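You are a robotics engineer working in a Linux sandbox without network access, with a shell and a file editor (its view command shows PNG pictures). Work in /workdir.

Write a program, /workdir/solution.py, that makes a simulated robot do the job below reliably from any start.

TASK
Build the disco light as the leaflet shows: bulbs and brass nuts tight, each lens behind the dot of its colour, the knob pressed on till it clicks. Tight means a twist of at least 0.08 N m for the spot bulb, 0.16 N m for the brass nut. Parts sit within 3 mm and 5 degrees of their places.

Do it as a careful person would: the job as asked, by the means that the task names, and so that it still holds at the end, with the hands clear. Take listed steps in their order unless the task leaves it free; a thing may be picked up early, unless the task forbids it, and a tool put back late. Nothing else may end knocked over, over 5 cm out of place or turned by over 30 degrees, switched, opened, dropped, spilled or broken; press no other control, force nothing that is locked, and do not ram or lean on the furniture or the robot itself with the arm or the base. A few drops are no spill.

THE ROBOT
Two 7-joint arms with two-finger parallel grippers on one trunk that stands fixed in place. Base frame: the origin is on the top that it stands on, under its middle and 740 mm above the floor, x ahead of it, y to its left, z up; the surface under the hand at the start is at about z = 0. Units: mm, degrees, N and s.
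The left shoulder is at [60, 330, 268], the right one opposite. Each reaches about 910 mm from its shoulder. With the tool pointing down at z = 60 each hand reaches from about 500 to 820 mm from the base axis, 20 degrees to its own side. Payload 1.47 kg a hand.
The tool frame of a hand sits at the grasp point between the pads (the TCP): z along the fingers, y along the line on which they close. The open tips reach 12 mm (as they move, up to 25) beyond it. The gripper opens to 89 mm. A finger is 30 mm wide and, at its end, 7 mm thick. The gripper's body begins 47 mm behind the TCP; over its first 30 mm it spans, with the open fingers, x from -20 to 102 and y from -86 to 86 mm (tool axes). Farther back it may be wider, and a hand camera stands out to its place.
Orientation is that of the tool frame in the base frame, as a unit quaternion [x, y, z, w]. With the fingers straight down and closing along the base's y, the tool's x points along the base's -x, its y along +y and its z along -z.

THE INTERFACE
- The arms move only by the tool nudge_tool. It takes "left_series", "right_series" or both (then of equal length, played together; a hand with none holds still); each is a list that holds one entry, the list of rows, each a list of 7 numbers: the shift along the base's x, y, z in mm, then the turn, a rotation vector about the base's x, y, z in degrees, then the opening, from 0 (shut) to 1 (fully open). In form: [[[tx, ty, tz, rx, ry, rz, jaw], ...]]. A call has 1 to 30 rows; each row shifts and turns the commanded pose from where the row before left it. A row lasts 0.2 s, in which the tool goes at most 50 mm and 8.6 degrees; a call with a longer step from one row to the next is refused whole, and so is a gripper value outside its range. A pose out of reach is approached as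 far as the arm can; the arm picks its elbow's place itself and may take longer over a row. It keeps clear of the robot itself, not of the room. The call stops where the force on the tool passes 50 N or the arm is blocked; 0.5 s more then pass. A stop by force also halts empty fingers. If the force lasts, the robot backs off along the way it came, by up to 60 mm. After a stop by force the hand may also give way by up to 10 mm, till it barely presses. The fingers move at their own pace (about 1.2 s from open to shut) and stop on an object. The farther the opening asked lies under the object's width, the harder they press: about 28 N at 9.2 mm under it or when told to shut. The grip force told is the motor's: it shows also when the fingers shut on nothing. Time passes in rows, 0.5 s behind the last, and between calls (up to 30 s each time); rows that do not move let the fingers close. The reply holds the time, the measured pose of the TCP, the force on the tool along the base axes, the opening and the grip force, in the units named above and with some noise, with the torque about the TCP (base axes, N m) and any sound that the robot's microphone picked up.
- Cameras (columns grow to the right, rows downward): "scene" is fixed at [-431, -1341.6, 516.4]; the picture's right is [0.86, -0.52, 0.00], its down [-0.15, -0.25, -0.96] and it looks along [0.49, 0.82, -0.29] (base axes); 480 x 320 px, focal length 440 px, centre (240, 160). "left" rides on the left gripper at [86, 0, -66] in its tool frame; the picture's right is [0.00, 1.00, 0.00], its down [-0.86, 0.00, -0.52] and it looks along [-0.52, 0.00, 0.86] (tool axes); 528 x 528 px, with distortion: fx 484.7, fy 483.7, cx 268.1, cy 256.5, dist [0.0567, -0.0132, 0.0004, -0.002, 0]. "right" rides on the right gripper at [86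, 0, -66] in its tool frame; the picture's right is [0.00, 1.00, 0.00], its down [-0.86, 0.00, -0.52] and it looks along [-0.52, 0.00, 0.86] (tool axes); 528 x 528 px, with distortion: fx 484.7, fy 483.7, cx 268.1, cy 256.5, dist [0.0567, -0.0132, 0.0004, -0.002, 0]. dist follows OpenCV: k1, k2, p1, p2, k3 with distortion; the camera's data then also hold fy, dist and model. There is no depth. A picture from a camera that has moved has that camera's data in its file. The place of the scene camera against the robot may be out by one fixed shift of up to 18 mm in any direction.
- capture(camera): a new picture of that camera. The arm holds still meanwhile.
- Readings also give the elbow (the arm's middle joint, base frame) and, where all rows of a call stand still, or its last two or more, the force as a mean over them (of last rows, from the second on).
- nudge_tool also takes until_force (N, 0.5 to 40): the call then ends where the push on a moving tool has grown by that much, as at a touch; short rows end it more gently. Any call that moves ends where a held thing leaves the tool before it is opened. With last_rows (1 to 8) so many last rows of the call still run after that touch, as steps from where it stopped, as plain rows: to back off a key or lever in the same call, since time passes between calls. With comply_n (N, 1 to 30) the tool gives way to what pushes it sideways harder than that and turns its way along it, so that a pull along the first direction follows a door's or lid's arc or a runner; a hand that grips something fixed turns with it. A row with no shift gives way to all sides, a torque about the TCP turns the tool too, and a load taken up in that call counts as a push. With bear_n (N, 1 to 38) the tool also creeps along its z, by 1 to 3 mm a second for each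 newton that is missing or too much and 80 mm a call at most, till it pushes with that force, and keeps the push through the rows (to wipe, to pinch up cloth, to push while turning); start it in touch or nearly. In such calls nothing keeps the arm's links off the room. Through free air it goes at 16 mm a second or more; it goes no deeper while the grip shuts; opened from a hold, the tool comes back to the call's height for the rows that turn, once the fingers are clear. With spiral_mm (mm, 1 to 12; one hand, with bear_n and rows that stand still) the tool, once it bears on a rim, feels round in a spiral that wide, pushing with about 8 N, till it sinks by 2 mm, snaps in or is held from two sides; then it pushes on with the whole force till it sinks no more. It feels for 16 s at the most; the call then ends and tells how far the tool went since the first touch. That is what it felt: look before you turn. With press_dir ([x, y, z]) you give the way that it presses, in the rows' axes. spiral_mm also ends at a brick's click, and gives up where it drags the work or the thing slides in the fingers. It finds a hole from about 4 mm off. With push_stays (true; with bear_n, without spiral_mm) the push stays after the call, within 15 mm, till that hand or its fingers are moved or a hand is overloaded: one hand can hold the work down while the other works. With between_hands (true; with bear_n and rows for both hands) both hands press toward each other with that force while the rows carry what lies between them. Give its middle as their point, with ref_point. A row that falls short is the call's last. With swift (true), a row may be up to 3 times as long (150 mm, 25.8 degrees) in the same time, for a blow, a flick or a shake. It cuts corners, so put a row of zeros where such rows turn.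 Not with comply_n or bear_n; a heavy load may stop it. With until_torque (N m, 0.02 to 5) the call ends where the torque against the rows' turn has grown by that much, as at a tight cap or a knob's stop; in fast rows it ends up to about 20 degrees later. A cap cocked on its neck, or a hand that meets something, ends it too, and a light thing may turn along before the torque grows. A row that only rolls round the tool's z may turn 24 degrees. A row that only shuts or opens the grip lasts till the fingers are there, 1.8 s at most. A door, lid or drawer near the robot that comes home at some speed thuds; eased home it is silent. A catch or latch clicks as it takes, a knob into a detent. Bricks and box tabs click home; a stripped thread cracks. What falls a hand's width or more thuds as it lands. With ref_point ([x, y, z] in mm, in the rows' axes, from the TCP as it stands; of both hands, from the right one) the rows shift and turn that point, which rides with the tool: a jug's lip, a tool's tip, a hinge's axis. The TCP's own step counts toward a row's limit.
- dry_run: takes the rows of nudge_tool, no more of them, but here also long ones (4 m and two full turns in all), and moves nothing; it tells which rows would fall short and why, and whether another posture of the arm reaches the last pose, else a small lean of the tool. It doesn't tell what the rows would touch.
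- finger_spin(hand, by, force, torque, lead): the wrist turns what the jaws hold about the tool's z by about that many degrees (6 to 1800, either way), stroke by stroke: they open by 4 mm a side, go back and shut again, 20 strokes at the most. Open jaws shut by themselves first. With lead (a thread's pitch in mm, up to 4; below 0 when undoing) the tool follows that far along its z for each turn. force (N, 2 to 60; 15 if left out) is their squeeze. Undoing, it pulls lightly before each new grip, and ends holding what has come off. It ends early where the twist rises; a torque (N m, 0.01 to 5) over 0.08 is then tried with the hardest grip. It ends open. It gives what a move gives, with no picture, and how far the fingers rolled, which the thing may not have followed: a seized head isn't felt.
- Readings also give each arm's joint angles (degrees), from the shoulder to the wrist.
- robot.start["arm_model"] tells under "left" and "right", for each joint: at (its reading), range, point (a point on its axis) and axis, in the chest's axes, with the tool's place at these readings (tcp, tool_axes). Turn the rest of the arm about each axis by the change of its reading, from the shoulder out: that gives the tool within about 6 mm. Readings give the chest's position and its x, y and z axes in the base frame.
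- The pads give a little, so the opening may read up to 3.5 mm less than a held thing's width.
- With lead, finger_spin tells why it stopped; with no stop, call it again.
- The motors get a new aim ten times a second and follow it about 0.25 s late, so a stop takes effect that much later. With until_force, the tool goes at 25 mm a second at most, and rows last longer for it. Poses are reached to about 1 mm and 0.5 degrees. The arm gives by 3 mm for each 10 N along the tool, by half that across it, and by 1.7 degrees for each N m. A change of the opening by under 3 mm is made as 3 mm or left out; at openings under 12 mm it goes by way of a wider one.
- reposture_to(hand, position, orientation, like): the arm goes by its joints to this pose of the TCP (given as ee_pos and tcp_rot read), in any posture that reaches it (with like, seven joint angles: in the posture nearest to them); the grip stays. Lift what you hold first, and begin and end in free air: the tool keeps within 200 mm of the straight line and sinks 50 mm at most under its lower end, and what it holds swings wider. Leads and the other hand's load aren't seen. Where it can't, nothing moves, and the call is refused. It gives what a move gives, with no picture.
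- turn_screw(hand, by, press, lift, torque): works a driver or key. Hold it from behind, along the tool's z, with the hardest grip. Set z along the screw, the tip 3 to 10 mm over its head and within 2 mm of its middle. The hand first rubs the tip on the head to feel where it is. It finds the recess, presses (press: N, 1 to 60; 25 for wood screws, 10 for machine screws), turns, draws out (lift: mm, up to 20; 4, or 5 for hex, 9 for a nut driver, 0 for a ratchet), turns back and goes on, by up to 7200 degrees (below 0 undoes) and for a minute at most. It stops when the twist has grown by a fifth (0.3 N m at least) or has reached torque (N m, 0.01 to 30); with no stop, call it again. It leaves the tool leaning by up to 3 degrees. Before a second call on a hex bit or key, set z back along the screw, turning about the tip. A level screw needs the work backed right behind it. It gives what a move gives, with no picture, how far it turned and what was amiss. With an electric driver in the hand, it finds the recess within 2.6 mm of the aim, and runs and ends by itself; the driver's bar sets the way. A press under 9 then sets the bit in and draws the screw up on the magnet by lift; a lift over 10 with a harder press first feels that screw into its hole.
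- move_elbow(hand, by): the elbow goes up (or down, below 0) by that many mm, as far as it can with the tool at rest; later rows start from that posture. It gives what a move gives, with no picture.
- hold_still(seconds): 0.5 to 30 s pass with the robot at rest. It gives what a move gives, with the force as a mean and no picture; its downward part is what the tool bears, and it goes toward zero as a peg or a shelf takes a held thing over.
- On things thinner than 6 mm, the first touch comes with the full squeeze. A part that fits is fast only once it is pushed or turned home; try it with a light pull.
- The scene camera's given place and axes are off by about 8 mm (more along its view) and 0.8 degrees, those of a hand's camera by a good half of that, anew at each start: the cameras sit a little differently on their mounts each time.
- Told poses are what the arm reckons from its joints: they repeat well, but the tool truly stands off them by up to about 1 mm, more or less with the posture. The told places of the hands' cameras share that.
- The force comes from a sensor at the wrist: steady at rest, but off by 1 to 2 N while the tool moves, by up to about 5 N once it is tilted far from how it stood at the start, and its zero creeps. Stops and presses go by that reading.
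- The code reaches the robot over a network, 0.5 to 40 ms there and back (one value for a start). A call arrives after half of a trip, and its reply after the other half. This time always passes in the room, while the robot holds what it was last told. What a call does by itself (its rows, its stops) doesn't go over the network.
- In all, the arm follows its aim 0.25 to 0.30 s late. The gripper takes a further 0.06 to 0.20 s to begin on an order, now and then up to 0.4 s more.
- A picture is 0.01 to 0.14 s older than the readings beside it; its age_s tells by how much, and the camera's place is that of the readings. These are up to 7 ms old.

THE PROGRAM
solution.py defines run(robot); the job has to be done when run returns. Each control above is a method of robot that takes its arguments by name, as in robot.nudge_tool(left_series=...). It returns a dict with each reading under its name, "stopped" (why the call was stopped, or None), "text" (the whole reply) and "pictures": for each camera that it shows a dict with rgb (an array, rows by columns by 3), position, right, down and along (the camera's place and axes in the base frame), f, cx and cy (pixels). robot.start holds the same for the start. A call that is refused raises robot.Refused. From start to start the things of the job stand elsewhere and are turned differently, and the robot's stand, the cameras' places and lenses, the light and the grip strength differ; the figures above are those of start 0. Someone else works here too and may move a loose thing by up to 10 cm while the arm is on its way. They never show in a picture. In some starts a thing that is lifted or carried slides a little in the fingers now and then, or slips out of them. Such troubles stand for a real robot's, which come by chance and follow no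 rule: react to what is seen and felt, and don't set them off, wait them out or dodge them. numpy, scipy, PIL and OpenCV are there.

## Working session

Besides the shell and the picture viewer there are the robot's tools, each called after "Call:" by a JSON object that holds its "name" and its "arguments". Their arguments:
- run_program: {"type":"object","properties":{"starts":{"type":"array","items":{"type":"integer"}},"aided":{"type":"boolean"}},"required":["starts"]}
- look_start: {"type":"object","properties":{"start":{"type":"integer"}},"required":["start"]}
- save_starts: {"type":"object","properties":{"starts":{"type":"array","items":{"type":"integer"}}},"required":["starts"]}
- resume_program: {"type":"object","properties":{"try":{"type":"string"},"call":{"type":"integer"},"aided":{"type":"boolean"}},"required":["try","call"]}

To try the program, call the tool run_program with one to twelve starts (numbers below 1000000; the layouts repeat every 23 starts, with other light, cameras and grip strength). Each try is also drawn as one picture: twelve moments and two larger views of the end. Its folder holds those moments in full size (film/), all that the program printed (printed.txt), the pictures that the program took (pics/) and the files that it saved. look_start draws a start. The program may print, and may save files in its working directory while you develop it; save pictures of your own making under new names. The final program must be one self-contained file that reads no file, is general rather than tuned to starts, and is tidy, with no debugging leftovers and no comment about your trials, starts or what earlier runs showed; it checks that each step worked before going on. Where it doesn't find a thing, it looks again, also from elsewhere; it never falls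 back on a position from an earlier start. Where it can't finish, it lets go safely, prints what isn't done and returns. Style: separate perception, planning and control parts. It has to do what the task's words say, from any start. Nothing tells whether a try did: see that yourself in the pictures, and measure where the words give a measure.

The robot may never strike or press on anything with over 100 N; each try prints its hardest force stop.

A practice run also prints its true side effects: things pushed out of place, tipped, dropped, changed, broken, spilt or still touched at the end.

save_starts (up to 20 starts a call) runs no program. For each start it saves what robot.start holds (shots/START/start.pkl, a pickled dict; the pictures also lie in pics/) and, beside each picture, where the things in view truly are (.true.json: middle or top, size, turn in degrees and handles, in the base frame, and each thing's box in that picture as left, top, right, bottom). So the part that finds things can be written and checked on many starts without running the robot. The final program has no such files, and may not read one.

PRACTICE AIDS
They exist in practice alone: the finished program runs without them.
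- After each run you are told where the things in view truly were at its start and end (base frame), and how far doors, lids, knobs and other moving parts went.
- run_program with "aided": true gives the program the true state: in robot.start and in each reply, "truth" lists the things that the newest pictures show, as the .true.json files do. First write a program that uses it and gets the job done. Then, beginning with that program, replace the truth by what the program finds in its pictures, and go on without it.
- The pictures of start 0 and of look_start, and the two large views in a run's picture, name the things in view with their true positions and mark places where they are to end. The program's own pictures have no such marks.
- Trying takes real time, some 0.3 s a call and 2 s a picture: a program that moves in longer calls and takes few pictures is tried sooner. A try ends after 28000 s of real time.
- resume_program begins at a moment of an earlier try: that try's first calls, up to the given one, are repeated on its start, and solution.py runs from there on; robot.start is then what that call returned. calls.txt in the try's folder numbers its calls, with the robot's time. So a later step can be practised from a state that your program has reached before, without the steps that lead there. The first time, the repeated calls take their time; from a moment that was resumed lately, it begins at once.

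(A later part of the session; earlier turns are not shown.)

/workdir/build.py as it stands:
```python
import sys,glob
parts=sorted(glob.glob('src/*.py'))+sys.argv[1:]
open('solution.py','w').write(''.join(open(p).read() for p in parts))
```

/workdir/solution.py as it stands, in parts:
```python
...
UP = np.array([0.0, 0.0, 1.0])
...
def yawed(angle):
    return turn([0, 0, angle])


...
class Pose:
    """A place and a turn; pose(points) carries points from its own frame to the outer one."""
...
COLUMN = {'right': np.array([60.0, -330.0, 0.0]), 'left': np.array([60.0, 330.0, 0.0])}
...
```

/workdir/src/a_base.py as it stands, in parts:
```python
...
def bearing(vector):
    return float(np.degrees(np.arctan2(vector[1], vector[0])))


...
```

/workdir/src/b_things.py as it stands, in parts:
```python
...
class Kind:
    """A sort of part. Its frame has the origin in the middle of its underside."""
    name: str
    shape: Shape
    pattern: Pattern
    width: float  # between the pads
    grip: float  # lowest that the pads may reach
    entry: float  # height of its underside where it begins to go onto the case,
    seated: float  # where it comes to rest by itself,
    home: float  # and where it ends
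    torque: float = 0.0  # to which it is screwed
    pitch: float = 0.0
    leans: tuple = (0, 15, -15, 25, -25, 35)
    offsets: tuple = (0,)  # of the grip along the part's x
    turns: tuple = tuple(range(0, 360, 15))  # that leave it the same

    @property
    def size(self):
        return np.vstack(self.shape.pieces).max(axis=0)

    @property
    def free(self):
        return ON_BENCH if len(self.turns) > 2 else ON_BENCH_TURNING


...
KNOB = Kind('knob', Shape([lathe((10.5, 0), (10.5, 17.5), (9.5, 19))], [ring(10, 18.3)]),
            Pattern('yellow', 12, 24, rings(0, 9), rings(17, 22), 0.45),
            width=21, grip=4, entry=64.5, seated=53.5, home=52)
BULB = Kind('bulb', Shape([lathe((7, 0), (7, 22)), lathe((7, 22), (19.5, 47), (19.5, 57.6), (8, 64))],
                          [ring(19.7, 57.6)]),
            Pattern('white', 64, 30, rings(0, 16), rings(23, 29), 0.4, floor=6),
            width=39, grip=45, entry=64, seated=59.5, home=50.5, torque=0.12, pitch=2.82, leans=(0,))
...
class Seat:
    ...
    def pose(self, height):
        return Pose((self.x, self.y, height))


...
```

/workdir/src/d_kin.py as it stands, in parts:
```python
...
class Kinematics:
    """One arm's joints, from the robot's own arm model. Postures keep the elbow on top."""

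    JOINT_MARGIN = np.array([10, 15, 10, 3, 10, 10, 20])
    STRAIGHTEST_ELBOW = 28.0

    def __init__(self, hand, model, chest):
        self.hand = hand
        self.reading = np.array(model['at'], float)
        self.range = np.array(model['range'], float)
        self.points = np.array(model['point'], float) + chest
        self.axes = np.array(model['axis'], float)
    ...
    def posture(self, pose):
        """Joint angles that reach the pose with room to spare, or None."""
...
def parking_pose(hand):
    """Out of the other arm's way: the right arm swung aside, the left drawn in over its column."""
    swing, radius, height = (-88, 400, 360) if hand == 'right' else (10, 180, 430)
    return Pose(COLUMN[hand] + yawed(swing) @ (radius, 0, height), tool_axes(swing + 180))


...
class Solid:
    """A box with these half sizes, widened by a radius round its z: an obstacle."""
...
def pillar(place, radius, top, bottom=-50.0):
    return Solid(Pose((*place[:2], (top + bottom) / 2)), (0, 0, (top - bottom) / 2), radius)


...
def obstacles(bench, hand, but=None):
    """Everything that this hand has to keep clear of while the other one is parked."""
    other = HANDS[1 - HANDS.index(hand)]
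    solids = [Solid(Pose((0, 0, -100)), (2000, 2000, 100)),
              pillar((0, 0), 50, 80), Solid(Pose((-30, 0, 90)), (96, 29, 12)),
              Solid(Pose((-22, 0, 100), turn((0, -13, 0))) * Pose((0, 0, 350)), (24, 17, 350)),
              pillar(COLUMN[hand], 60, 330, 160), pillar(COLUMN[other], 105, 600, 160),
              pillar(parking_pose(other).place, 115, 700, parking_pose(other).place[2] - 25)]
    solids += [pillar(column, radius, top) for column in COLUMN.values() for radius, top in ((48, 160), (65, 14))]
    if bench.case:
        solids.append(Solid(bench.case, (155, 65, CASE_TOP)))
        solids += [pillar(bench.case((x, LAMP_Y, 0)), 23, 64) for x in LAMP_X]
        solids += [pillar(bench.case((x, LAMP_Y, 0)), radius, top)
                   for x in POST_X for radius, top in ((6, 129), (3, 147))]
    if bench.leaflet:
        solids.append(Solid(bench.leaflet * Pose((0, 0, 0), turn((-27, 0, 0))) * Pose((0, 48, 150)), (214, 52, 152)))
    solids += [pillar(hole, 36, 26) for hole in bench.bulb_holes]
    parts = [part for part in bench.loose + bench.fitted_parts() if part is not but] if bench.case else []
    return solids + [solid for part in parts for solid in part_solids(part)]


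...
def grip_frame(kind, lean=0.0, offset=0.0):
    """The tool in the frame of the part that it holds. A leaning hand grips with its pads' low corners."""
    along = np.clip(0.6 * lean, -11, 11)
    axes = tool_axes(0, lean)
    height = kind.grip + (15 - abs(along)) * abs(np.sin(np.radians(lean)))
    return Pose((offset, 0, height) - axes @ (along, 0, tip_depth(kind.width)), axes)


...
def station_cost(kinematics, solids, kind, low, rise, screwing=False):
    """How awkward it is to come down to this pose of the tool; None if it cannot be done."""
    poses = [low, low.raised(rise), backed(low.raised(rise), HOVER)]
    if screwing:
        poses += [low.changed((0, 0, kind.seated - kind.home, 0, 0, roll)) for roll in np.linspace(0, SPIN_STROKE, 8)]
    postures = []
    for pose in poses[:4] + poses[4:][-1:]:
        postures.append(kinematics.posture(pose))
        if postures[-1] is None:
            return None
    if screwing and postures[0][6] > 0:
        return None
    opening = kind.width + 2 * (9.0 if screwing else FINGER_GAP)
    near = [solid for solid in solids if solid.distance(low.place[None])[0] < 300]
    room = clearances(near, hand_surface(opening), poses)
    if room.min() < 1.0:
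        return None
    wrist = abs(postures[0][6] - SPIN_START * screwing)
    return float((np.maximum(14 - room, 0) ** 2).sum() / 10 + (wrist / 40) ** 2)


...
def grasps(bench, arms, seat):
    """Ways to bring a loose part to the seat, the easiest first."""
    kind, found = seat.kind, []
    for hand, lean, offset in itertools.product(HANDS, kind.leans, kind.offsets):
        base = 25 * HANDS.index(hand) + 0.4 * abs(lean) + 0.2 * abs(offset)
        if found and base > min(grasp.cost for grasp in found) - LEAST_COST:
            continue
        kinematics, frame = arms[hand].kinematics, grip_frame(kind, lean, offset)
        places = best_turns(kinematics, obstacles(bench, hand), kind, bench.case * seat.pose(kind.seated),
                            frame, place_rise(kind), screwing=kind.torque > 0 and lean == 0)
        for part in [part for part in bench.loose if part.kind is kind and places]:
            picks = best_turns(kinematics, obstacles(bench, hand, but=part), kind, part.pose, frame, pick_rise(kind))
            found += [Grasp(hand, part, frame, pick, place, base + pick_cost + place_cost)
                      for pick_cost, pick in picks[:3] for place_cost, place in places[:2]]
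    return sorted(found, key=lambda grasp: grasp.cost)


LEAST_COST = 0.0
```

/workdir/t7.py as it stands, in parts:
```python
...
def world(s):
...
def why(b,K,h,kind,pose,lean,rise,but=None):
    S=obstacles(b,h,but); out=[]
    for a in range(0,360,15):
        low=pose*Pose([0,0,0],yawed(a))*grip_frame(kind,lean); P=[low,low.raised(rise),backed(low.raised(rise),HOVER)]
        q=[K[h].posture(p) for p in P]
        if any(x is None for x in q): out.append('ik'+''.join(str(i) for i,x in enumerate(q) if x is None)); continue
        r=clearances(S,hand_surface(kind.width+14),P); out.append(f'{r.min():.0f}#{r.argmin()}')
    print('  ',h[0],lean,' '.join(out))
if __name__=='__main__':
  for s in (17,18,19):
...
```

Call:
{"name": "run_program", "arguments": {"starts": [7], "aided": true}}

```text
start 7: the program ran to its end; ended at 93 s after 155 calls; force stops 0; side effects: none; picture: runs/013_start7/film.png
truly, at the start (base frame, mm): disco light case middle [303.0, -187.0, 73.0], turned -55.0 degrees; lamp barrel middle [520.0, -282.0, 38.0], turned 15.0 degrees; red lens middle [598.0, -427.0, 14.0], turned 15.0 degrees; lamp barrel middle [608.0, -315.0, 38.0], turned 24.0 degrees; green lens middle [450.0, -345.0, 14.0], turned 51.0 degrees; lamp barrel middle [695.0, -385.0, 38.0], turned 40.0 degrees; blue lens middle [423.0, -435.0, 14.0], turned 26.0 degrees; front plate middle [62.0, 84.0, 16.0], turned -47.0 degrees; spot bulb middle [-3.0, -142.0, 38.0], turned 62.0 degrees; spot bulb middle [50.0, -170.0, 38.0], turned 62.0 degrees; spot bulb middle [103.0, -199.0, 38.0], turned 62.0 degrees; brass nut middle [285.0, -431.0, 8.0], turned 32.0 degrees; brass nut middle [521.0, -492.0, 8.0], turned 48.0 degrees; speed knob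 middle [377.0, -389.0, 10.0], turned 9.0 degrees; leaflet middle [506.0, -23.0, 133.0], turned -48.0 degrees
truly, at the end (base frame, mm): disco light case middle [303.0, -187.0, 73.0], turned -55.0 degrees; lamp barrel middle [520.0, -282.0, 38.0], turned 15.0 degrees; red lens middle [598.0, -427.0, 14.0], turned 15.0 degrees; lamp barrel middle [608.0, -315.0, 38.0], turned 24.0 degrees; green lens middle [450.0, -345.0, 14.0], turned 51.0 degrees; lamp barrel middle [695.0, -385.0, 38.0], turned 40.0 degrees; blue lens middle [423.0, -435.0, 14.0], turned 26.0 degrees; front plate middle [62.0, 84.0, 16.0], turned -47.0 degrees; spot bulb middle [-3.0, -142.0, 38.0], turned 62.0 degrees; spot bulb middle [50.0, -170.0, 38.0], turned 62.0 degrees; spot bulb middle [103.0, -199.0, 38.0], turned 62.0 degrees; brass nut middle [285.0, -431.0, 8.0], turned 32.0 degrees; brass nut middle [521.0, -492.0, 8.0], turned 48.0 degrees; speed knob middle [377.0, -389.0, 10.0], turned 9.0 degrees; filter packet middle [205.0, 460.0, 15.0], turned -40.0 degrees
2.3  45.7] None
15 100 DRY  row 2 (row 2: joint 2, 4 at its end (1 is at the shoulder); short by 9.0 mm and 0.0 degrees; another posture of the arm reaches the last pose)
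    real [-0.1 -0.3  8.7] [ -45.9 -115.7  -91.3  181.2  -77.8  125.9   50.1] None
25 110 DRY every row is in reac
    real [-0.7  0.9  0.6] [-89.  -25.1   1.2 178.5   0.6  51.9  -0.6] None
25 95 DRY every row is in reac
    real [ 0.7 -0.6  0.5] [-71.8 -30.8 -23.3 180.8 -15.2  54.8  10.3] None
park -88 400 [-84.9 -14.7  -2.8 110.5  -0.5  84.3   0.5]
  bearing 0 roll 90  200:ok 180:row 3: the other arm;  20.0 mm an
  bearing 0 roll 0  200:row 3: the other arm;  5.0 mm and
  bearing 50 roll 90  200:ok 180:ok 160:row 3: the other arm;  6.0 mm and
  bearing 50 roll 0  200:ok 180:ok 160:row 3: the other arm;  8.0 mm and
  bearing 80 roll 90  200:ok 180:ok 160:ok 140:row 1: the other arm;  45.0 mm an
  bearing 80 roll 0  200:ok 180:ok 160:ok 140:row 1: the other arm;  43.0 mm an
  bearing 105 roll 90  200:ok 180:ok 160:ok 140:row 1: the other arm;  28.0 mm an
  bearing 105 roll 0  200:row 2: the robot's body;  39.0 mm
park -88 560 [-83.9  18.5  -5.5  71.6   1.8  90.2  -1.1]
  bearing 0 roll 90  200:ok 180:row 3: the other arm;  9.0 mm and
  bearing 0 roll 0  200:ok 180:row 3: the other arm;  10.0 mm an
  bearing 50 roll 90  200:ok 180:ok 160:ok 140:ok 125:row 3: the robot's body;  16.0 mm
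  bearing 50 roll 0  200:ok 180:ok 160:ok 140:ok 125:ok 110:row 3: the other arm;  18.0 mm an
  bearing 80 roll 90  200:ok 180:ok 160:ok 140:row 2: the other arm;  87.0 mm an
  bearing 80 roll 0  200:ok 180:ok 160:ok 140:ok 125:ok 110:row 1: the other arm;  14.0 mm an
  bearing 105 roll 90  200:ok 180:ok 160:ok 140:row 1: the other arm;  28.0 mm an
  bearing 105 roll 0  200:row 2: the robot's body;  30.0 mm
park -125 560 [-122.3   18.2   -3.9   72.     1.6   89.8   -0.8]
  bearing 0 roll 90  200:ok 180:ok 160:ok 140:row 3: the other arm;  17.0 mm an
  bearing 0 roll 0  200:ok 180:ok 160:ok 140:row 3: the other arm;  13.0 mm an
  bearing 50 roll 90  200:ok 180:ok 160:ok 140:ok 125:row 3: the robot's body;  16.0 mm
  bearing 50 roll 0  200:ok 180:ok 160:ok 140:ok 125:ok 110:row 3: the robot's body;  15.0 mm
  bearing 80 roll 90  200:ok 180:ok 160:ok 140:row 1: the other arm;  20.0 mm an
  bearing 80 roll 0  200:ok 180:ok 160:ok 140:ok 125:row 1: the other arm;  5.0 mm and
  bearing 105 roll 90  200:ok 180:ok 160:ok 140:row 1: the other arm;  51.0 mm an
  bearing 105 roll 0  200:row 2: the robot's body;  38.0 mm
```

```bash
cd /workdir; cat $(ls -d runs/*/ | tail -1)printed.txt | cut -c1-260
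```

```text
0 200 DRY every row is in reac
    real [-0.1 -0.4 -0.4] [-65.4 -31.  -38.8 180.8 -39.8  30.5  23.9] None
0 180 DRY every row is in reac
    real [-0.8  0.4  0. ] [-45.3 -70.2 -78.3 180.7 -78.5  70.3  43.2] None
0 160 DRY  row 1, 2 (row 1: joint 2, 4 at its end (1 is at the shoulder); short by 9.0 mm and 0.0 degrees; another posture of the arm reaches the last pose)
    real [ 0.4 -1.9 35.8] [ -41.4 -115.   -79.   181.2  -78.2  114.9   48.1] None
refused/stopped right [  65. -470.  208.] [-88. -79.  -0. 169.  -0.  90.  -0.] None
refused/stopped right [  66. -509.  203.] [-88. -47.   0. 157.  -0.  85.  -0.] None
15 120 DRY every row is in reac
    real [0.2 0.8 0.5] [-41.  -81.7 -81.6 179.3 -70.8  92.3  45.7] None
15 100 DRY  row 2 (row 2: joint 2, 4 at its end (1 is at the shoulder); short by 9.0 mm and 0.0 degrees; another posture of the arm reaches the last pose)
    real [-0.1 -0.3  8.7] [ -45.9 -115.7  -91.3  181.2  -77.8  125.9   50.1] None
25 110 DRY every row is in reac
    real [-0.7  0.9  0.6] [-89.  -25.1   1.2 178.5   0.6  51.9  -0.6] None
25 95 DRY every row is in reac
    real [ 0.7 -0.6  0.5] [-71.8 -30.8 -23.3 180.8 -15.2  54.8  10.3] None
park -88 400 [-84.9 -14.7  -2.8 110.5  -0.5  84.3   0.5]
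  bearing 0 roll 90  200:ok 180:row 3: the other arm;  20.0 mm an
  bearing 0 roll 0  200:row 3: the other arm;  5.0 mm and
  bearing 50 roll 90  200:ok 180:ok 160:row 3: the other arm;  6.0 mm and
  bearing 50 roll 0  200:ok 180:ok 160:row 3: the other arm;  8.0 mm and
  bearing 80 roll 90  200:ok 180:ok 160:ok 140:row 1: the other arm;  45.0 mm an
  bearing 80 roll 0  200:ok 180:ok 160:ok 140:row 1: the other arm;  43.0 mm an
  bearing 105 roll 90  200:ok 180:ok 160:ok 140:row 1: the other arm;  28.0 mm an
  bearing 105 roll 0  200:row 2: the robot's body;  39.0 mm
park -88 560 [-83.9  18.5  -5.5  71.6   1.8  90.2  -1.1]
  bearing 0 roll 90  200:ok 180:row 3: the other arm;  9.0 mm and
  bearing 0 roll 0  200:ok 180:row 3: the other arm;  10.0 mm an
  bearing 50 roll 90  200:ok 180:ok 160:ok 140:ok 125:row 3: the robot's body;  16.0 mm
  bearing 50 roll 0  200:ok 180:ok 160:ok 140:ok 125:ok 110:row 3: the other arm;  18.0 mm an
  bearing 80 roll 90  200:ok 180:ok 160:ok 140:row 2: the other arm;  87.0 mm an
  bearing 80 roll 0  200:ok 180:ok 160:ok 140:ok 125:ok 110:row 1: the other arm;  14.0 mm an
  bearing 105 roll 90  200:ok 180:ok 160:ok 140:row 1: the other arm;  28.0 mm an
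  bearing 105 roll 0  200:row 2: the robot's body;  30.0 mm
park -125 560 [-122.3   18.2   -3.9   72.     1.6   89.8   -0.8]
  bearing 0 roll 90  200:ok 180:ok 160:ok 140:row 3: the other arm;  17.0 mm an
  bearing 0 roll 0  200:ok 180:ok 160:ok 140:row 3: the other arm;  13.0 mm an
  bearing 50 roll 90  200:ok 180:ok 160:ok 140:ok 125:row 3: the robot's body;  16.0 mm
  bearing 50 roll 0  200:ok 180:ok 160:ok 140:ok 125:ok 110:row 3: the robot's body;  15.0 mm
  bearing 80 roll 90  200:ok 180:ok 160:ok 140:row 1: the other arm;  20.0 mm an
  bearing 80 roll 0  200:ok 180:ok 160:ok 140:ok 125:row 1: the other arm;  5.0 mm and
  bearing 105 roll 90  200:ok 180:ok 160:ok 140:row 1: the other arm;  51.0 mm an
  bearing 105 roll 0  200:row 2: the robot's body;  38.0 mm
```

```bash
cd /workdir
python3 - <<'E'
s=open('src/d_kin.py').read()
s=s.replace("np.array([10, 15, 10, 3, 10, 10, 20])","np.array([10, 25, 10, 0.8, 10, 10, 12])")
s=s.replace("""    swing, radius, height = (-88, 400, 360) if hand == 'right' else (10, 180, 430)
""","""    swing, radius, height = (-115, 560, 380) if hand == 'right' else (10, 180, 430)
""")
s=s.replace("""              pillar(COLUMN[hand], 60, 330, 160), pillar(COLUMN[other], 105, 600, 160),
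              pillar(parking_pose(other).place, 115, 700, parking_pose(other).place[2] - 25)]
""","""              pillar(COLUMN[hand], 62, 330, 160),
              Solid(Pose(COLUMN[other] + 400 * UP, yawed(parked.yaw)), (0, 62, 200), 75),
              pillar(parked.place, 115, 700, parked.place[2] - 25)]
""").replace("""    solids = [Solid(Pose((0, 0, -100))""","""    parked = parking_pose(other)
    solids = [Solid(Pose((0, 0, -100))""")
s=s.replace("screwing=kind.torque > 0 and lean == 0","screwing=kind is BULB")
s=s.replace("""    return float((np.maximum(14 - room, 0) ** 2).sum() / 10 + (wrist / 40) ** 2)""","""    folded = max(max(posture[3] for posture in postures) - 175, 0)
    return float((np.maximum(14 - room, 0) ** 2).sum() / 10 + (wrist / 50) ** 2 + folded ** 2)""")
s=s.replace(" - LEAST_COST:",":").replace("\n\nLEAST_COST = 0.0\n","")
open('src/d_kin.py','w').write(s)
s=open('src/b_things.py').read()
s=s.replace("leans: tuple = (0, 15, -15, 25, -25, 35)","leans: tuple = (0, 10, -10, 20, -20, 27, -30, 35, -40)")
open('src/b_things.py','w').write(s)
E
export OMP_NUM_THREADS=1; (python3 t6.py 0 2 4 6 8 10 12 14 16 18 20 22 > v/p1.txt 2>&1 &  python3 t6.py 1 3 5 7 9 11 13 15 17 19 21 > v/p2.txt 2>&1; wait); cat v/p1.txt v/p2.txt | sed 's/barr:[012] //g; s/\(blue\|gree\|red \):[56] //g'
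```

```text
0 knob:30/35 bulb:10 bulb:1 bulb:? fron:6@0 nut:14/10 nut:18/20 14s
2 knob:17/10 bulb:10 bulb:0 bulb:11 fron:6@0 nut:9 nut:25/35 15s
4 knob:21/20 bulb:10 bulb:0 bulb:? fron:6@0 nut:14/10 nut:14/10 14s
6 knob:28/27 bulb:10 bulb:0 bulb:10 fron:6@0 nut:14/10 nut:21/27 16s
8 knob:25/27 bulb:10 bulb:0 bulb:10 fron:6@0 nut:9 nut:18/20 14s
10 knob:41/35 bulb:10 bulb:0 bulb:15 fron:5@0 nut:9 nut:18/20 18s
12 knob:12 bulb:L37 bulb:L26 bulb:L43 fron:12@0 nut:10 nut:9 15s
14 knob:17/10 bulb:10 bulb:1 bulb:10 gree:19/27 fron:6@0 nut:9 nut:18/20 17s
16 knob:21/20 bulb:27 bulb:0 bulb:11 barr:4/10 fron:5@0 nut:16/10 nut:19/20 19s
18 knob:49/20 bulb:10 bulb:? bulb:? fron:6@0 nut:9 nut:14/10 17s
20 knob:28/35 bulb:10 bulb:0 bulb:10 fron:6@0 nut:9 nut:14/10 16s
22 knob:31/35 bulb:34 bulb:0 bulb:11 barr:4/10 blue:8/10 fron:5@0 nut:18/20 nut:18/20 20s
1 knob:17/10 bulb:10 bulb:0 bulb:10 fron:6@0 nut:9 nut:25/35 14s
3 knob:17/10 bulb:10 bulb:0 bulb:10 gree:18/27 fron:7@0 nut:14/10 nut:21/27 18s
5 knob:21/10 bulb:10 bulb:0 bulb:10 gree:20/35 fron:7@0 nut:9 nut:14/10 16s
7 knob:12 bulb:L38 bulb:L38 bulb:L54 fron:22@-55 nut:10 nut:9 16s
9 knob:17/10 bulb:10 bulb:0 bulb:11 fron:6@0 nut:9 nut:21/27 14s
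11 knob:12 bulb:L38 bulb:NONE bulb:NONE fron:13@0 nut:10 nut:9 14s
13 knob:21/20 bulb:L38 bulb:L42 bulb:NONE fron:11@0 nut:10 nut:9 15s
15 knob:30/35 bulb:10 bulb:0 bulb:10 fron:6@0 nut:14/10 nut:14/10 16s
17 knob:49/35 bulb:10 bulb:0 bulb:10 fron:6@0 nut:14/10 nut:21/27 21s
19 knob:42/20 bulb:10 bulb:0 bulb:? fron:6@0 nut:9 nut:21/27 18s
21 knob:34/35 bulb:10 bulb:0 bulb:? gree:14/20 fron:6@0 nut:14/10 nut:25/27 20s
```

```bash
cd /workdir; cat > t8.py <<'E'
src=open('t7.py').read(); exec(src[:src.index("if __name__")])
for s in (11,13):
    b,K=world(s)
    for p in b.loose:
        if p.kind is BULB:
            d=p.pose.place-COLUMN['right']; print(s,p.pose.place,round(np.hypot(*d[:2])),round(bearing(d)))
            why(b,K,'left',BULB,p.pose,0,30,p)
b,K=world(17); p=[p for p in b.loose if p.kind is KNOB][0]
for lean in(35,-40): why(b,K,'right',KNOB,p.pose,lean,30,p)
for lean in(0,-10,-20,-30,10,20): why(b,K,'left',KNOB,p.pose,lean,30,p)
E
python3 t8.py | sed 's/ik[012]*/./g'
```

```text
11 [   9. -143.    6.] 194 105
   l 0 13#34 6#34 1#34 0#34 -13#5 -28#5 -24#5 -26#5 -9#5 15#5 22#5 16#5 13#34 6#34 1#34 1#34 1#34 . . 12#34 19#3 25#5 22#5 16#5
11 [  57. -179.    6.] 151 91
   l 0 -7#5 -1#5 -15#5 -42#5 -53#5 -53#5 -50#5 -39#5 -21#5 -6#5 -9#5 -9#5 -7#5 -1#5 1#34 0#5 1#36 . . . -1#5 -6#5 -9#5 -9#5
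11 [ 105. -215.    6.] 123 69
   l 0 -19#5 -35#5 -56#5 -64#5 -65#5 -66#5 -62#5 -51#5 -32#5 -21#5 -21#5 -21#5 -19#5 -13#5 -10#5 -12#5 -11#5 -12#5 . . -15#5 -21#5 -21#5 -21#5
13 [  40. -158.    6.] 173 97
   l 0 6#5 8#34 2#34 -16#5 -37#5 -34#5 -38#5 -27#5 -9#5 13#5 6#5 7#5 6#5 8#34 2#34 -1#34 1#34 . . 9#34 15#5 13#5 6#5 7#5
13 [  91. -189.    6.] 144 78
   l 0 -2#5 -8#5 -34#5 -47#5 -48#5 -48#5 -44#5 -33#5 -16#5 -3#5 -3#5 -4#5 -2#5 5#5 2#34 -1#36 1#36 -1#36 . . 2#5 -3#5 -3#5 -4#5
13 [ 142. -220.    6.] 137 53
   l 0 -8#5 -29#5 -44#5 -53#5 -54#5 -55#5 -51#5 -34#5 -6#5 -9#5 -10#5 -10#5 -8#5 -2#5 1#5 -1#5 0#5 -1#5 . . -4#5 -9#5 -10#5 -10#5
   r 35 . . . . . . . . 4#0 -12#11 -22#11 -22#11 -22#11 -22#11 -22#11 -22#11 -20#11 . . . . . . .
   r -40 . . . . . . . . . . . . . . . . . . . . . . . .
   l 0 -71#5 -66#5 -64#5 -66#5 -66#5 -75#5 -73#5 -73#5 -73#5 -72#5 -75#5 -75#5 -73#5 -65#5 -64#5 -64#5 -67#5 -75#5 . . -72#5 -72#5 -75#5 -74#5
   l -10 -60#5 -61#5 -61#5 -61#5 -61#5 -62#5 -56#5 -62#5 -70#5 -73#5 -75#5 -75#5 -75#5 -75#5 -74#5 -75#5 -75#5 . . . . -67#5 -55#5 -57#5
   l -20 -58#5 -60#5 -60#5 -60#5 -60#5 -60#5 -56#5 -50#5 -51#5 -64#5 -75#5 -75#5 -75#5 -75#5 -75#5 . . . . . . . . .
   l -30 -44#5 -39#5 -35#5 -35#5 -39#5 -44#5 -48#5 -48#5 -46#5 -52#5 -72#5 -75#5 -75#5 -75#5 . . . . . . . . . .
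   l 10 -75#5 -75#5 -74#5 -75#5 -75#5 . . . . -67#5 -55#5 -53#5 -55#5 -53#5 -51#5 -51#5 -52#5 -55#5 . . -70#5 -74#5 -75#5 -75#5
   l 20 -75#5 -75#5 -75#5 . . . . . . . . . -33#5 -28#5 -24#5 -24#5 -28#5 -33#5 . . -51#5 -64#5 -75#5 -75#5
```

```bash
cd /workdir; cat > t8.py <<'E'
src=open('t7.py').read(); exec(src[:src.index("if __name__")])
for s in (7,11,13):
    b,K=world(s)
    for p in b.loose:
        if p.kind is BULB:
            d=p.pose.place-COLUMN['right']; print(s,p.pose.place,round(np.hypot(*d[:2])),round(bearing(d)))
            for lean in (10,20,27,35): why(b,K,'right',BULB,p.pose,lean,30,p)
b,K=world(17); p=[p for p in b.loose if p.kind is KNOB][0]; k=K['right']; k.JOINT_MARGIN=np.full(7,-400)
for a in (0,15,30,45,60): print(a,k.posture(p.pose*Pose([0,0,0],yawed(a))*grip_frame(KNOB,-40)))
E
python3 t8.py | sed 's/ik[012]*//g; s/   */ /g'
```

```text
7 [ -3. -142. 6.] 198 109
 r 10 12#34 4#34 6#34 1#34 1#34 -1#34 -0#34 -4#3 -5#3 13#3 26#34 20#34
 r 20 9#34 1#34 13#34 7#34 2#34 1#34 0#34 -6#3 -17#3 -16#3 0#3 23#34 17#34
 r 27 10#34 2#34 -0#34 10#34 5#34 1#34 -6#2 -8#2 -13#3 -16#3 -17#3 -17#3 8#3 18#34
 r 35 12#34 5#34 1#34 13#34 6#34 3#34 -0#34 -7#2 -12#2 -14#3 -17#3 -17#3 -16#3 15#3 20#34
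7 [ 50. -170. 6.] 160 94
 r 10 -0#36 0#36 3#36 11#36 
 r 20 -1#34 1#34 1#34 1#34 0#36 0#36 7#36 15#36 24#36 17#36
 r 27 10#36 2#34 -0#34 1#36 1#34 0#34 1#36 2#36 -1#3 -1#3 25#36 18#36
 r 35 13#36 12#34 5#34 1#34 0#36 1#34 -0#34 -3#2 -4#3 -17#3 -16#3 11#3 20#34
7 [ 103. -199. 6.] 138 72
 r 10 
 r 20 1#36 -0#36 1#36 1#36 1#36 6#36 12#36 19#36 
 r 27 10#36 3#36 0#36 2#36 1#36 1#36 5#36 9#36 16#36 20#34 
 r 35 14#4 13#36 5#36 1#36 4#36 2#36 0#36 3#36 6#36 12#36 4#34 4#34 
11 [ 9. -143. 6.] 194 105
 r 10 7#34 3#34 0#34 1#34 -2#34 1#34 -1#3 -4#3 14#3 23#34 15#34
 r 20 4#34 -1#34 9#34 4#34 1#34 1#34 1#34 -5#3 -15#3 -17#3 2#3 20#34 12#34
 r 27 5#34 -0#34 7#34 2#34 0#34 -6#2 -7#2 -8#2 -16#3 -17#3 -17#3 6#3 13#34
 r 35 8#34 2#34 2#34 9#34 4#34 1#34 0#34 -6#2 -12#2 -12#2 -16#3 -16#3 -17#3 11#3 15#34
11 [ 57. -179. 6.] 151 91
 r 10 
 r 20 1#34 0#34 1#36 1#36 -1#36 3#36 11#36 20#36 20#36 
 r 27 -0#34 2#34 0#36 1#34 2#34 -0#36 5#36 9#3 8#3 22#36 13#36
 r 35 8#36 8#34 2#34 1#36 0#36 1#34 1#34 1#36 0#1 -14#3 -15#3 19#3 15#34
11 [ 105. -215. 6.] 123 69
 r 10 
 r 20 1#36 0#36 1#36 3#36 8#36 15#36 
 r 27 5#36 -0#36 2#36 1#36 1#36 2#36 6#36 12#36 19#36 13#4 
 r 35 6#4 8#36 2#36 2#36 2#36 1#36 1#36 4#36 8#36 9#34 4#34 4#34 
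13 [ 40. -158. 6.] 173 97
 r 10 -0#34 1#34 -2#34 0#34 4#34 12#34 19#34 26#34 
 r 20 7#34 11#34 6#34 1#34 1#34 1#34 -1#34 0#34 1#3 13#3 24#34 14#34
 r 27 8#34 8#34 4#34 -0#34 1#34 -3#2 -3#2 -4#3 -13#3 -13#3 19#3 16#34
 r 35 10#34 3#34 11#34 5#34 2#34 -1#34 1#34 -4#2 -10#2 -11#3 -17#3 -15#3 6#3 18#34
13 [ 91. -189. 6.] 144 78
 r 10 
 r 20 -0#34 -0#34 0#34 1#36 1#36 -1#36 0#36 8#36 16#36 
 r 27 8#34 1#34 0#34 -0#36 1#34 0#34 -0#36 2#36 10#36 17#36 25#36 
 r 35 17#4 10#34 3#34 1#34 -1#36 1#34 -1#34 1#36 4#36 11#3 -4#3 26#34 18#34
13 [ 142. -220. 6.] 137 53
 r 10 
 r 20 7#36 -0#36 -0#36 0#36 1#36 1#36 6#36 12#36 
 r 27 16#36 8#36 1#36 0#36 1#36 1#36 0#36 4#36 9#36 17#36 
 r 35 16#4 18#36 10#36 3#36 1#36 2#36 1#36 -1#36 3#36 6#36 12#36 4#34 
0 [ 1.03 -7.64 -0.05 167.45 0.72 60.2 -179.6 ]
15 [ 9.59 -7.89 0.26 167.73 -3.79 60.11 177.92]
30 [ 18.2 -8.88 0.54 168.79 -8.28 59.8 175.46]
45 [ 26.82 -10.62 0.88 170.62 -12.71 59.31 173.03]
60 [ 35.41 -13.22 1.42 173.18 -16.93 58.77 170.58]
```

```bash
cd /workdir && cat build.py && wc -l src/*.py && cat src/a_base.py
```

```text
import sys,glob
parts=sorted(glob.glob('src/*.py'))+sys.argv[1:]
open('solution.py','w').write(''.join(open(p).read() for p in parts))
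  133 src/a_base.py
  140 src/b_things.py
  369 src/c_see.py
  273 src/d_kin.py
   79 src/e_control.py
  994 total
"""Builds the disco light of the leaflet: knob, bulbs, barrels, lenses, front plate, nuts.

Units are mm, degrees, N and s, in the robot's base frame. The file has five parts:
shapes (what the things and the robot look like), perception (where the things are),
planning (how a hand gets there), control (moving the arms) and the job itself.
"""
import itertools
from dataclasses import dataclass, field
from functools import cached_property, lru_cache
from typing import Callable

import cv2
import numpy as np
from scipy.optimize import least_squares
from scipy.spatial import ConvexHull
from scipy.spatial.transform import Rotation

# ======================================================================================
# Shapes
# ======================================================================================

UP = np.array([0.0, 0.0, 1.0])
TOOL_DOWN = np.diag([-1.0, 1.0, -1.0])


def turn(vector):
    """Rotation matrix of a rotation vector in degrees."""
    return cv2.Rodrigues(np.radians(np.asarray(vector, float)))[0]


def turn_vector(matrix):
    return Rotation.from_matrix(matrix).as_rotvec(degrees=True)


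def yawed(angle):
    return turn([0, 0, angle])


def wrapped(angle, period=360.0):
    return (angle + period / 2) % period - period / 2


def bearing(vector):
    return float(np.degrees(np.arctan2(vector[1], vector[0])))


def flat_distance(a, b):
    return float(np.hypot(a[0] - b[0], a[1] - b[1]))


def ring(radius, height, count=48, centre=(0.0, 0.0)):
    angle = np.linspace(0, 2 * np.pi, count, endpoint=False)
    return np.column_stack([centre[0] + radius * np.cos(angle), centre[1] + radius * np.sin(angle),
                            np.full(count, float(height))])


class Pose:
    """A place and a turn; pose(points) carries points from its own frame to the outer one."""

    def __init__(self, place, axes=None):
        self.place = np.array(place, float)
        self.axes = np.eye(3) if axes is None else np.array(axes, float)

    def __call__(self, points):
        return np.asarray(points, float) @ self.axes.T + self.place

    def __mul__(self, inner):
        return Pose(self(inner.place), self.axes @ inner.axes)

    def inverse(self):
        return Pose(-self.axes.T @ self.place, self.axes.T)

    def shifted(self, shift):
        return Pose(self.place + shift, self.axes)

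    def raised(self, height):
        return self.shifted(UP * height)

    def changed(self, change):
        """Shifted by change[:3] and turned by change[3:6], both in its own axes."""
        return self * Pose(change[:3], turn(change[3:6]))

    @property
    def yaw(self):
        return bearing(self.axes[:, 0])

    @property
    def tilt(self):
        return float(np.degrees(np.arccos(np.clip(self.axes[2, 2], -1, 1))))


def between(start, end, share):
    return Pose(start.place + share * (end.place - start.place),
                turn(share * turn_vector(end.axes @ start.axes.T)) @ start.axes)


def tool_axes(heading, lean=0.0):
    """Fingers down, the camera looking along heading; lean tips the fingers along heading."""
    return yawed(heading) @ turn([0, -lean, 0]) @ TOOL_DOWN


# ---- The robot ----

HANDS = ('right', 'left')
COLUMN = {'right': np.array([60.0, -330.0, 0.0]), 'left': np.array([60.0, 330.0, 0.0])}
FULL_OPENING = 89.0
CAMERA_MOUNT = Pose([86, 0, -66], turn([0, -31.08, 0]) @ yawed(90))


def tip_depth(opening):
    """How far the finger tips reach beyond the TCP; they swing on 55 mm links."""
    return float(np.sqrt(55.0 ** 2 - (opening / 2 - 9) ** 2) - 30)


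def box_corners(xs, ys, zs):
    return np.array(list(itertools.product(xs, ys, zs)), float)


def finger_pieces(opening):
    """Convex pieces of both fingers, as corner points in the tool frame."""
    y, z = opening / 2, tip_depth(opening)
    pieces = [box_corners((-16, 16), (y, y + 7), (z - 42, z)),
              box_corners((-11, 11), (y + 7, y + 13), (z - 42, z - 11)),
              np.array([(x, y + out, z - back) for x in (-13, 13)
                        for out, back in ((-2, 42), (16, 42), (42, 66), (42, 80), (-2, 66))])]
    return pieces + [piece * (1, -1, 1) for piece in pieces]


BODY_PIECES = [
    np.vstack([box_corners((-24, 24), (-52, 52), (-46,)), box_corners((-38, 38), (-48, 48), (-152,))]),
    box_corners((-58, -30), (-18, 18), (-118, -82)),
    np.array([(x, y, z) for y in (-21, 21) for x, z in ((98, -62), (112, -82), (45, -122), (34, -100))]),
    np.vstack([ring(40, -152, 12), ring(40, -280, 12)])]
```

```bash
cd /workdir && cat src/b_things.py
```

```text
# ---- The things of the job ----

@dataclass(eq=False)
class Shape:
    """Convex pieces, as corner points in the thing's own frame, and further edges that show on it."""
    pieces: list
    marks: list = field(default_factory=list)


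def lathe(*profile, centre=(0.0, 0.0)):
    """Convex piece turned from (radius, height) pairs."""
    return np.vstack([ring(radius, height, centre=centre) for radius, height in profile])


@dataclass(eq=False)
class Pattern:
    """How a thing looks from above: a tint that fills `inside` and is missing `around`."""
    tint: str
    height: float
    size: float
    inside: Callable
    around: Callable
    least: float = 0.3
    floor: float = 0.0
    yaws: tuple = (0,)


def rings(inner, outer, centres=(0,)):
    return lambda x, y: np.any([(np.hypot(x - c, y) >= inner) & (np.hypot(x - c, y) <= outer)
                                for c in centres], axis=0)


def strip(length, near, far):
    return lambda x, y: (np.abs(x) <= length / 2) & (y >= near) & (y <= far)


# The case's frame: origin on the bench under its middle, x along its length, y toward the sockets.
LAMP_X, LAMP_Y, DOT_Y, POST_X, SHAFT = (-75, 0, 75), 20, -24, (-135, 135), (37.5, -42)
CASE_TOP = 50
LENS_COLOURS = ('red', 'green', 'blue')

CASE_BOX = box_corners((-155, 155), (-65, 65), (0, CASE_TOP))
DOTS = [ring(9.1, CASE_TOP, centre=(x, DOT_Y)) for x in LAMP_X]
SOCKETS = [ring(radius, 64, centre=(x, LAMP_Y)) for x in LAMP_X for radius in (21, 8.7)]
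POSTS = [lathe((5.5, CASE_TOP), (5.5, 129), (3, 147), centre=(x, LAMP_Y)) for x in POST_X]
STUDS = [ring(2, 146.7, centre=(x, LAMP_Y)) for x in POST_X]
BARE_CASE = Shape([], DOTS + SOCKETS)
DOTS_PATTERN = Pattern('vivid', CASE_TOP, 92, rings(0, 7, LAMP_X), rings(12, 17, LAMP_X), 0.3,
                       yaws=tuple(range(0, 180, 4)))
SOCKETS_PATTERN = Pattern('white', 62, 108, rings(12, 21, LAMP_X), rings(26, 32, LAMP_X), 0.3,
                          yaws=tuple(range(0, 180, 4)))
LEAFLET_PATTERN = Pattern('paper', 0, 250, strip(420, 2, 70),
                          lambda x, y: strip(480, -25, 25)(x, y) & ~strip(424, -2, 25)(x, y), 0.3,
                          yaws=tuple(range(0, 360, 3)))


@dataclass(eq=False)
class Kind:
    """A sort of part. Its frame has the origin in the middle of its underside."""
    name: str
    shape: Shape
    pattern: Pattern
    width: float  # between the pads
    grip: float  # lowest that the pads may reach
    entry: float  # height of its underside where it begins to go onto the case,
    seated: float  # where it comes to rest by itself,
    home: float  # and where it ends
    torque: float = 0.0  # to which it is screwed
    pitch: float = 0.0
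    leans: tuple = (0, 10, -10, 20, -20, 27, -30, 35, -40)
    offsets: tuple = (0,)  # of the grip along the part's x
    turns: tuple = tuple(range(0, 360, 15))  # that leave it the same

    @property
    def size(self):
        return np.vstack(self.shape.pieces).max(axis=0)

    @property
    def free(self):
        return ON_BENCH if len(self.turns) > 2 else ON_BENCH_TURNING


ON_BENCH, ON_BENCH_TURNING = (0, 1), (0, 1, 5)

KNOB = Kind('knob', Shape([lathe((10.5, 0), (10.5, 17.5), (9.5, 19))], [ring(10, 18.3)]),
            Pattern('yellow', 12, 24, rings(0, 9), rings(17, 22), 0.45),
            width=21, grip=4, entry=64.5, seated=53.5, home=52)
BULB = Kind('bulb', Shape([lathe((7, 0), (7, 22)), lathe((7, 22), (19.5, 47), (19.5, 57.6), (8, 64))],
                          [ring(19.7, 57.6)]),
            Pattern('white', 64, 30, rings(0, 16), rings(23, 29), 0.4, floor=6),
            width=39, grip=45, entry=64, seated=59.5, home=50.5, torque=0.12, pitch=2.82, leans=(0,))
BARREL = Kind('barrel', Shape([lathe((26, 0), (26, 76))], [ring(23.7, 76), ring(26.2, 76)]),
              Pattern('bright', 76, 28, rings(23.5, 26.5), rings(17, 22), 0.15),
              width=52, grip=48, entry=114.5, seated=50, home=50)
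LENS_SHAPE = Shape([lathe((22, 0), (26, 7), (26, 10)), lathe((21, 10), (21, 22), (18.8, 25.3), (8, 28.5))],
                   [ring(18.8, 25.3)])
LENSES = {colour: Kind(f'{colour} lens', LENS_SHAPE, Pattern(colour, 14, 40, rings(0, 23), rings(32, 38), 0.35),
                       width=42, grip=12, entry=126, seated=118.5, home=118.5)
          for colour in LENS_COLOURS}
PLATE = Kind('front plate',
             Shape([box_corners((-150, 150), (-29, 29), (0, 4))], [ring(21.8, 3.5, centre=(x, 0)) for x in LAMP_X]),
             Pattern('white', 18, 166, lambda x, y: strip(296, -27, 27)(x, y) & ~rings(0, 24, LAMP_X)(x, y),
                     lambda x, y: strip(324, -40, 40)(x, y) & ~strip(308, -33, 33)(x, y) | rings(0, 18, LAMP_X)(x, y),
                     floor=14, yaws=tuple(range(0, 180, 3))),
             width=58, grip=-5, entry=147, seated=129, home=129,
             leans=(0, 15, -15), offsets=(0, 20, -20, 37, -37, 55, -55), turns=(0, 180))
NUT = Kind('nut', Shape([lathe((9, 0), (11.7, 5), (11.7, 15), (11.2, 16))], [ring(11.2, 16), ring(2.8, 16)]),
           Pattern('yellow', 10, 24, rings(0, 10), rings(17, 22), 0.45),
           width=23.5, grip=4, entry=147, seated=140, home=133, torque=0.24, pitch=1.0)


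@dataclass(eq=False)
class Part:
    kind: Kind
    pose: Pose

    def pieces(self):
        return [self.pose(piece) for piece in self.kind.shape.pieces]


@dataclass(eq=False)
class Seat:
    """Where a part belongs, in the case's frame."""
    kind: Kind
    x: float
    y: float

    def pose(self, height):
        return Pose((self.x, self.y, height))


def seats_in_order(dot_colours):
    """The leaflet's steps; dot_colours are those of the dots at LAMP_X."""
    lamps = list(zip(LAMP_X, dot_colours))[::-1]
    return ([Seat(KNOB, *SHAFT)]
            + [Seat(kind, x, LAMP_Y) for kind in (BULB, BARREL) for x, _ in lamps]
            + [Seat(LENSES[colour], x, LAMP_Y) for x, colour in lamps]
            + [Seat(PLATE, 0, LAMP_Y)] + [Seat(NUT, x, LAMP_Y) for x in POST_X])
```

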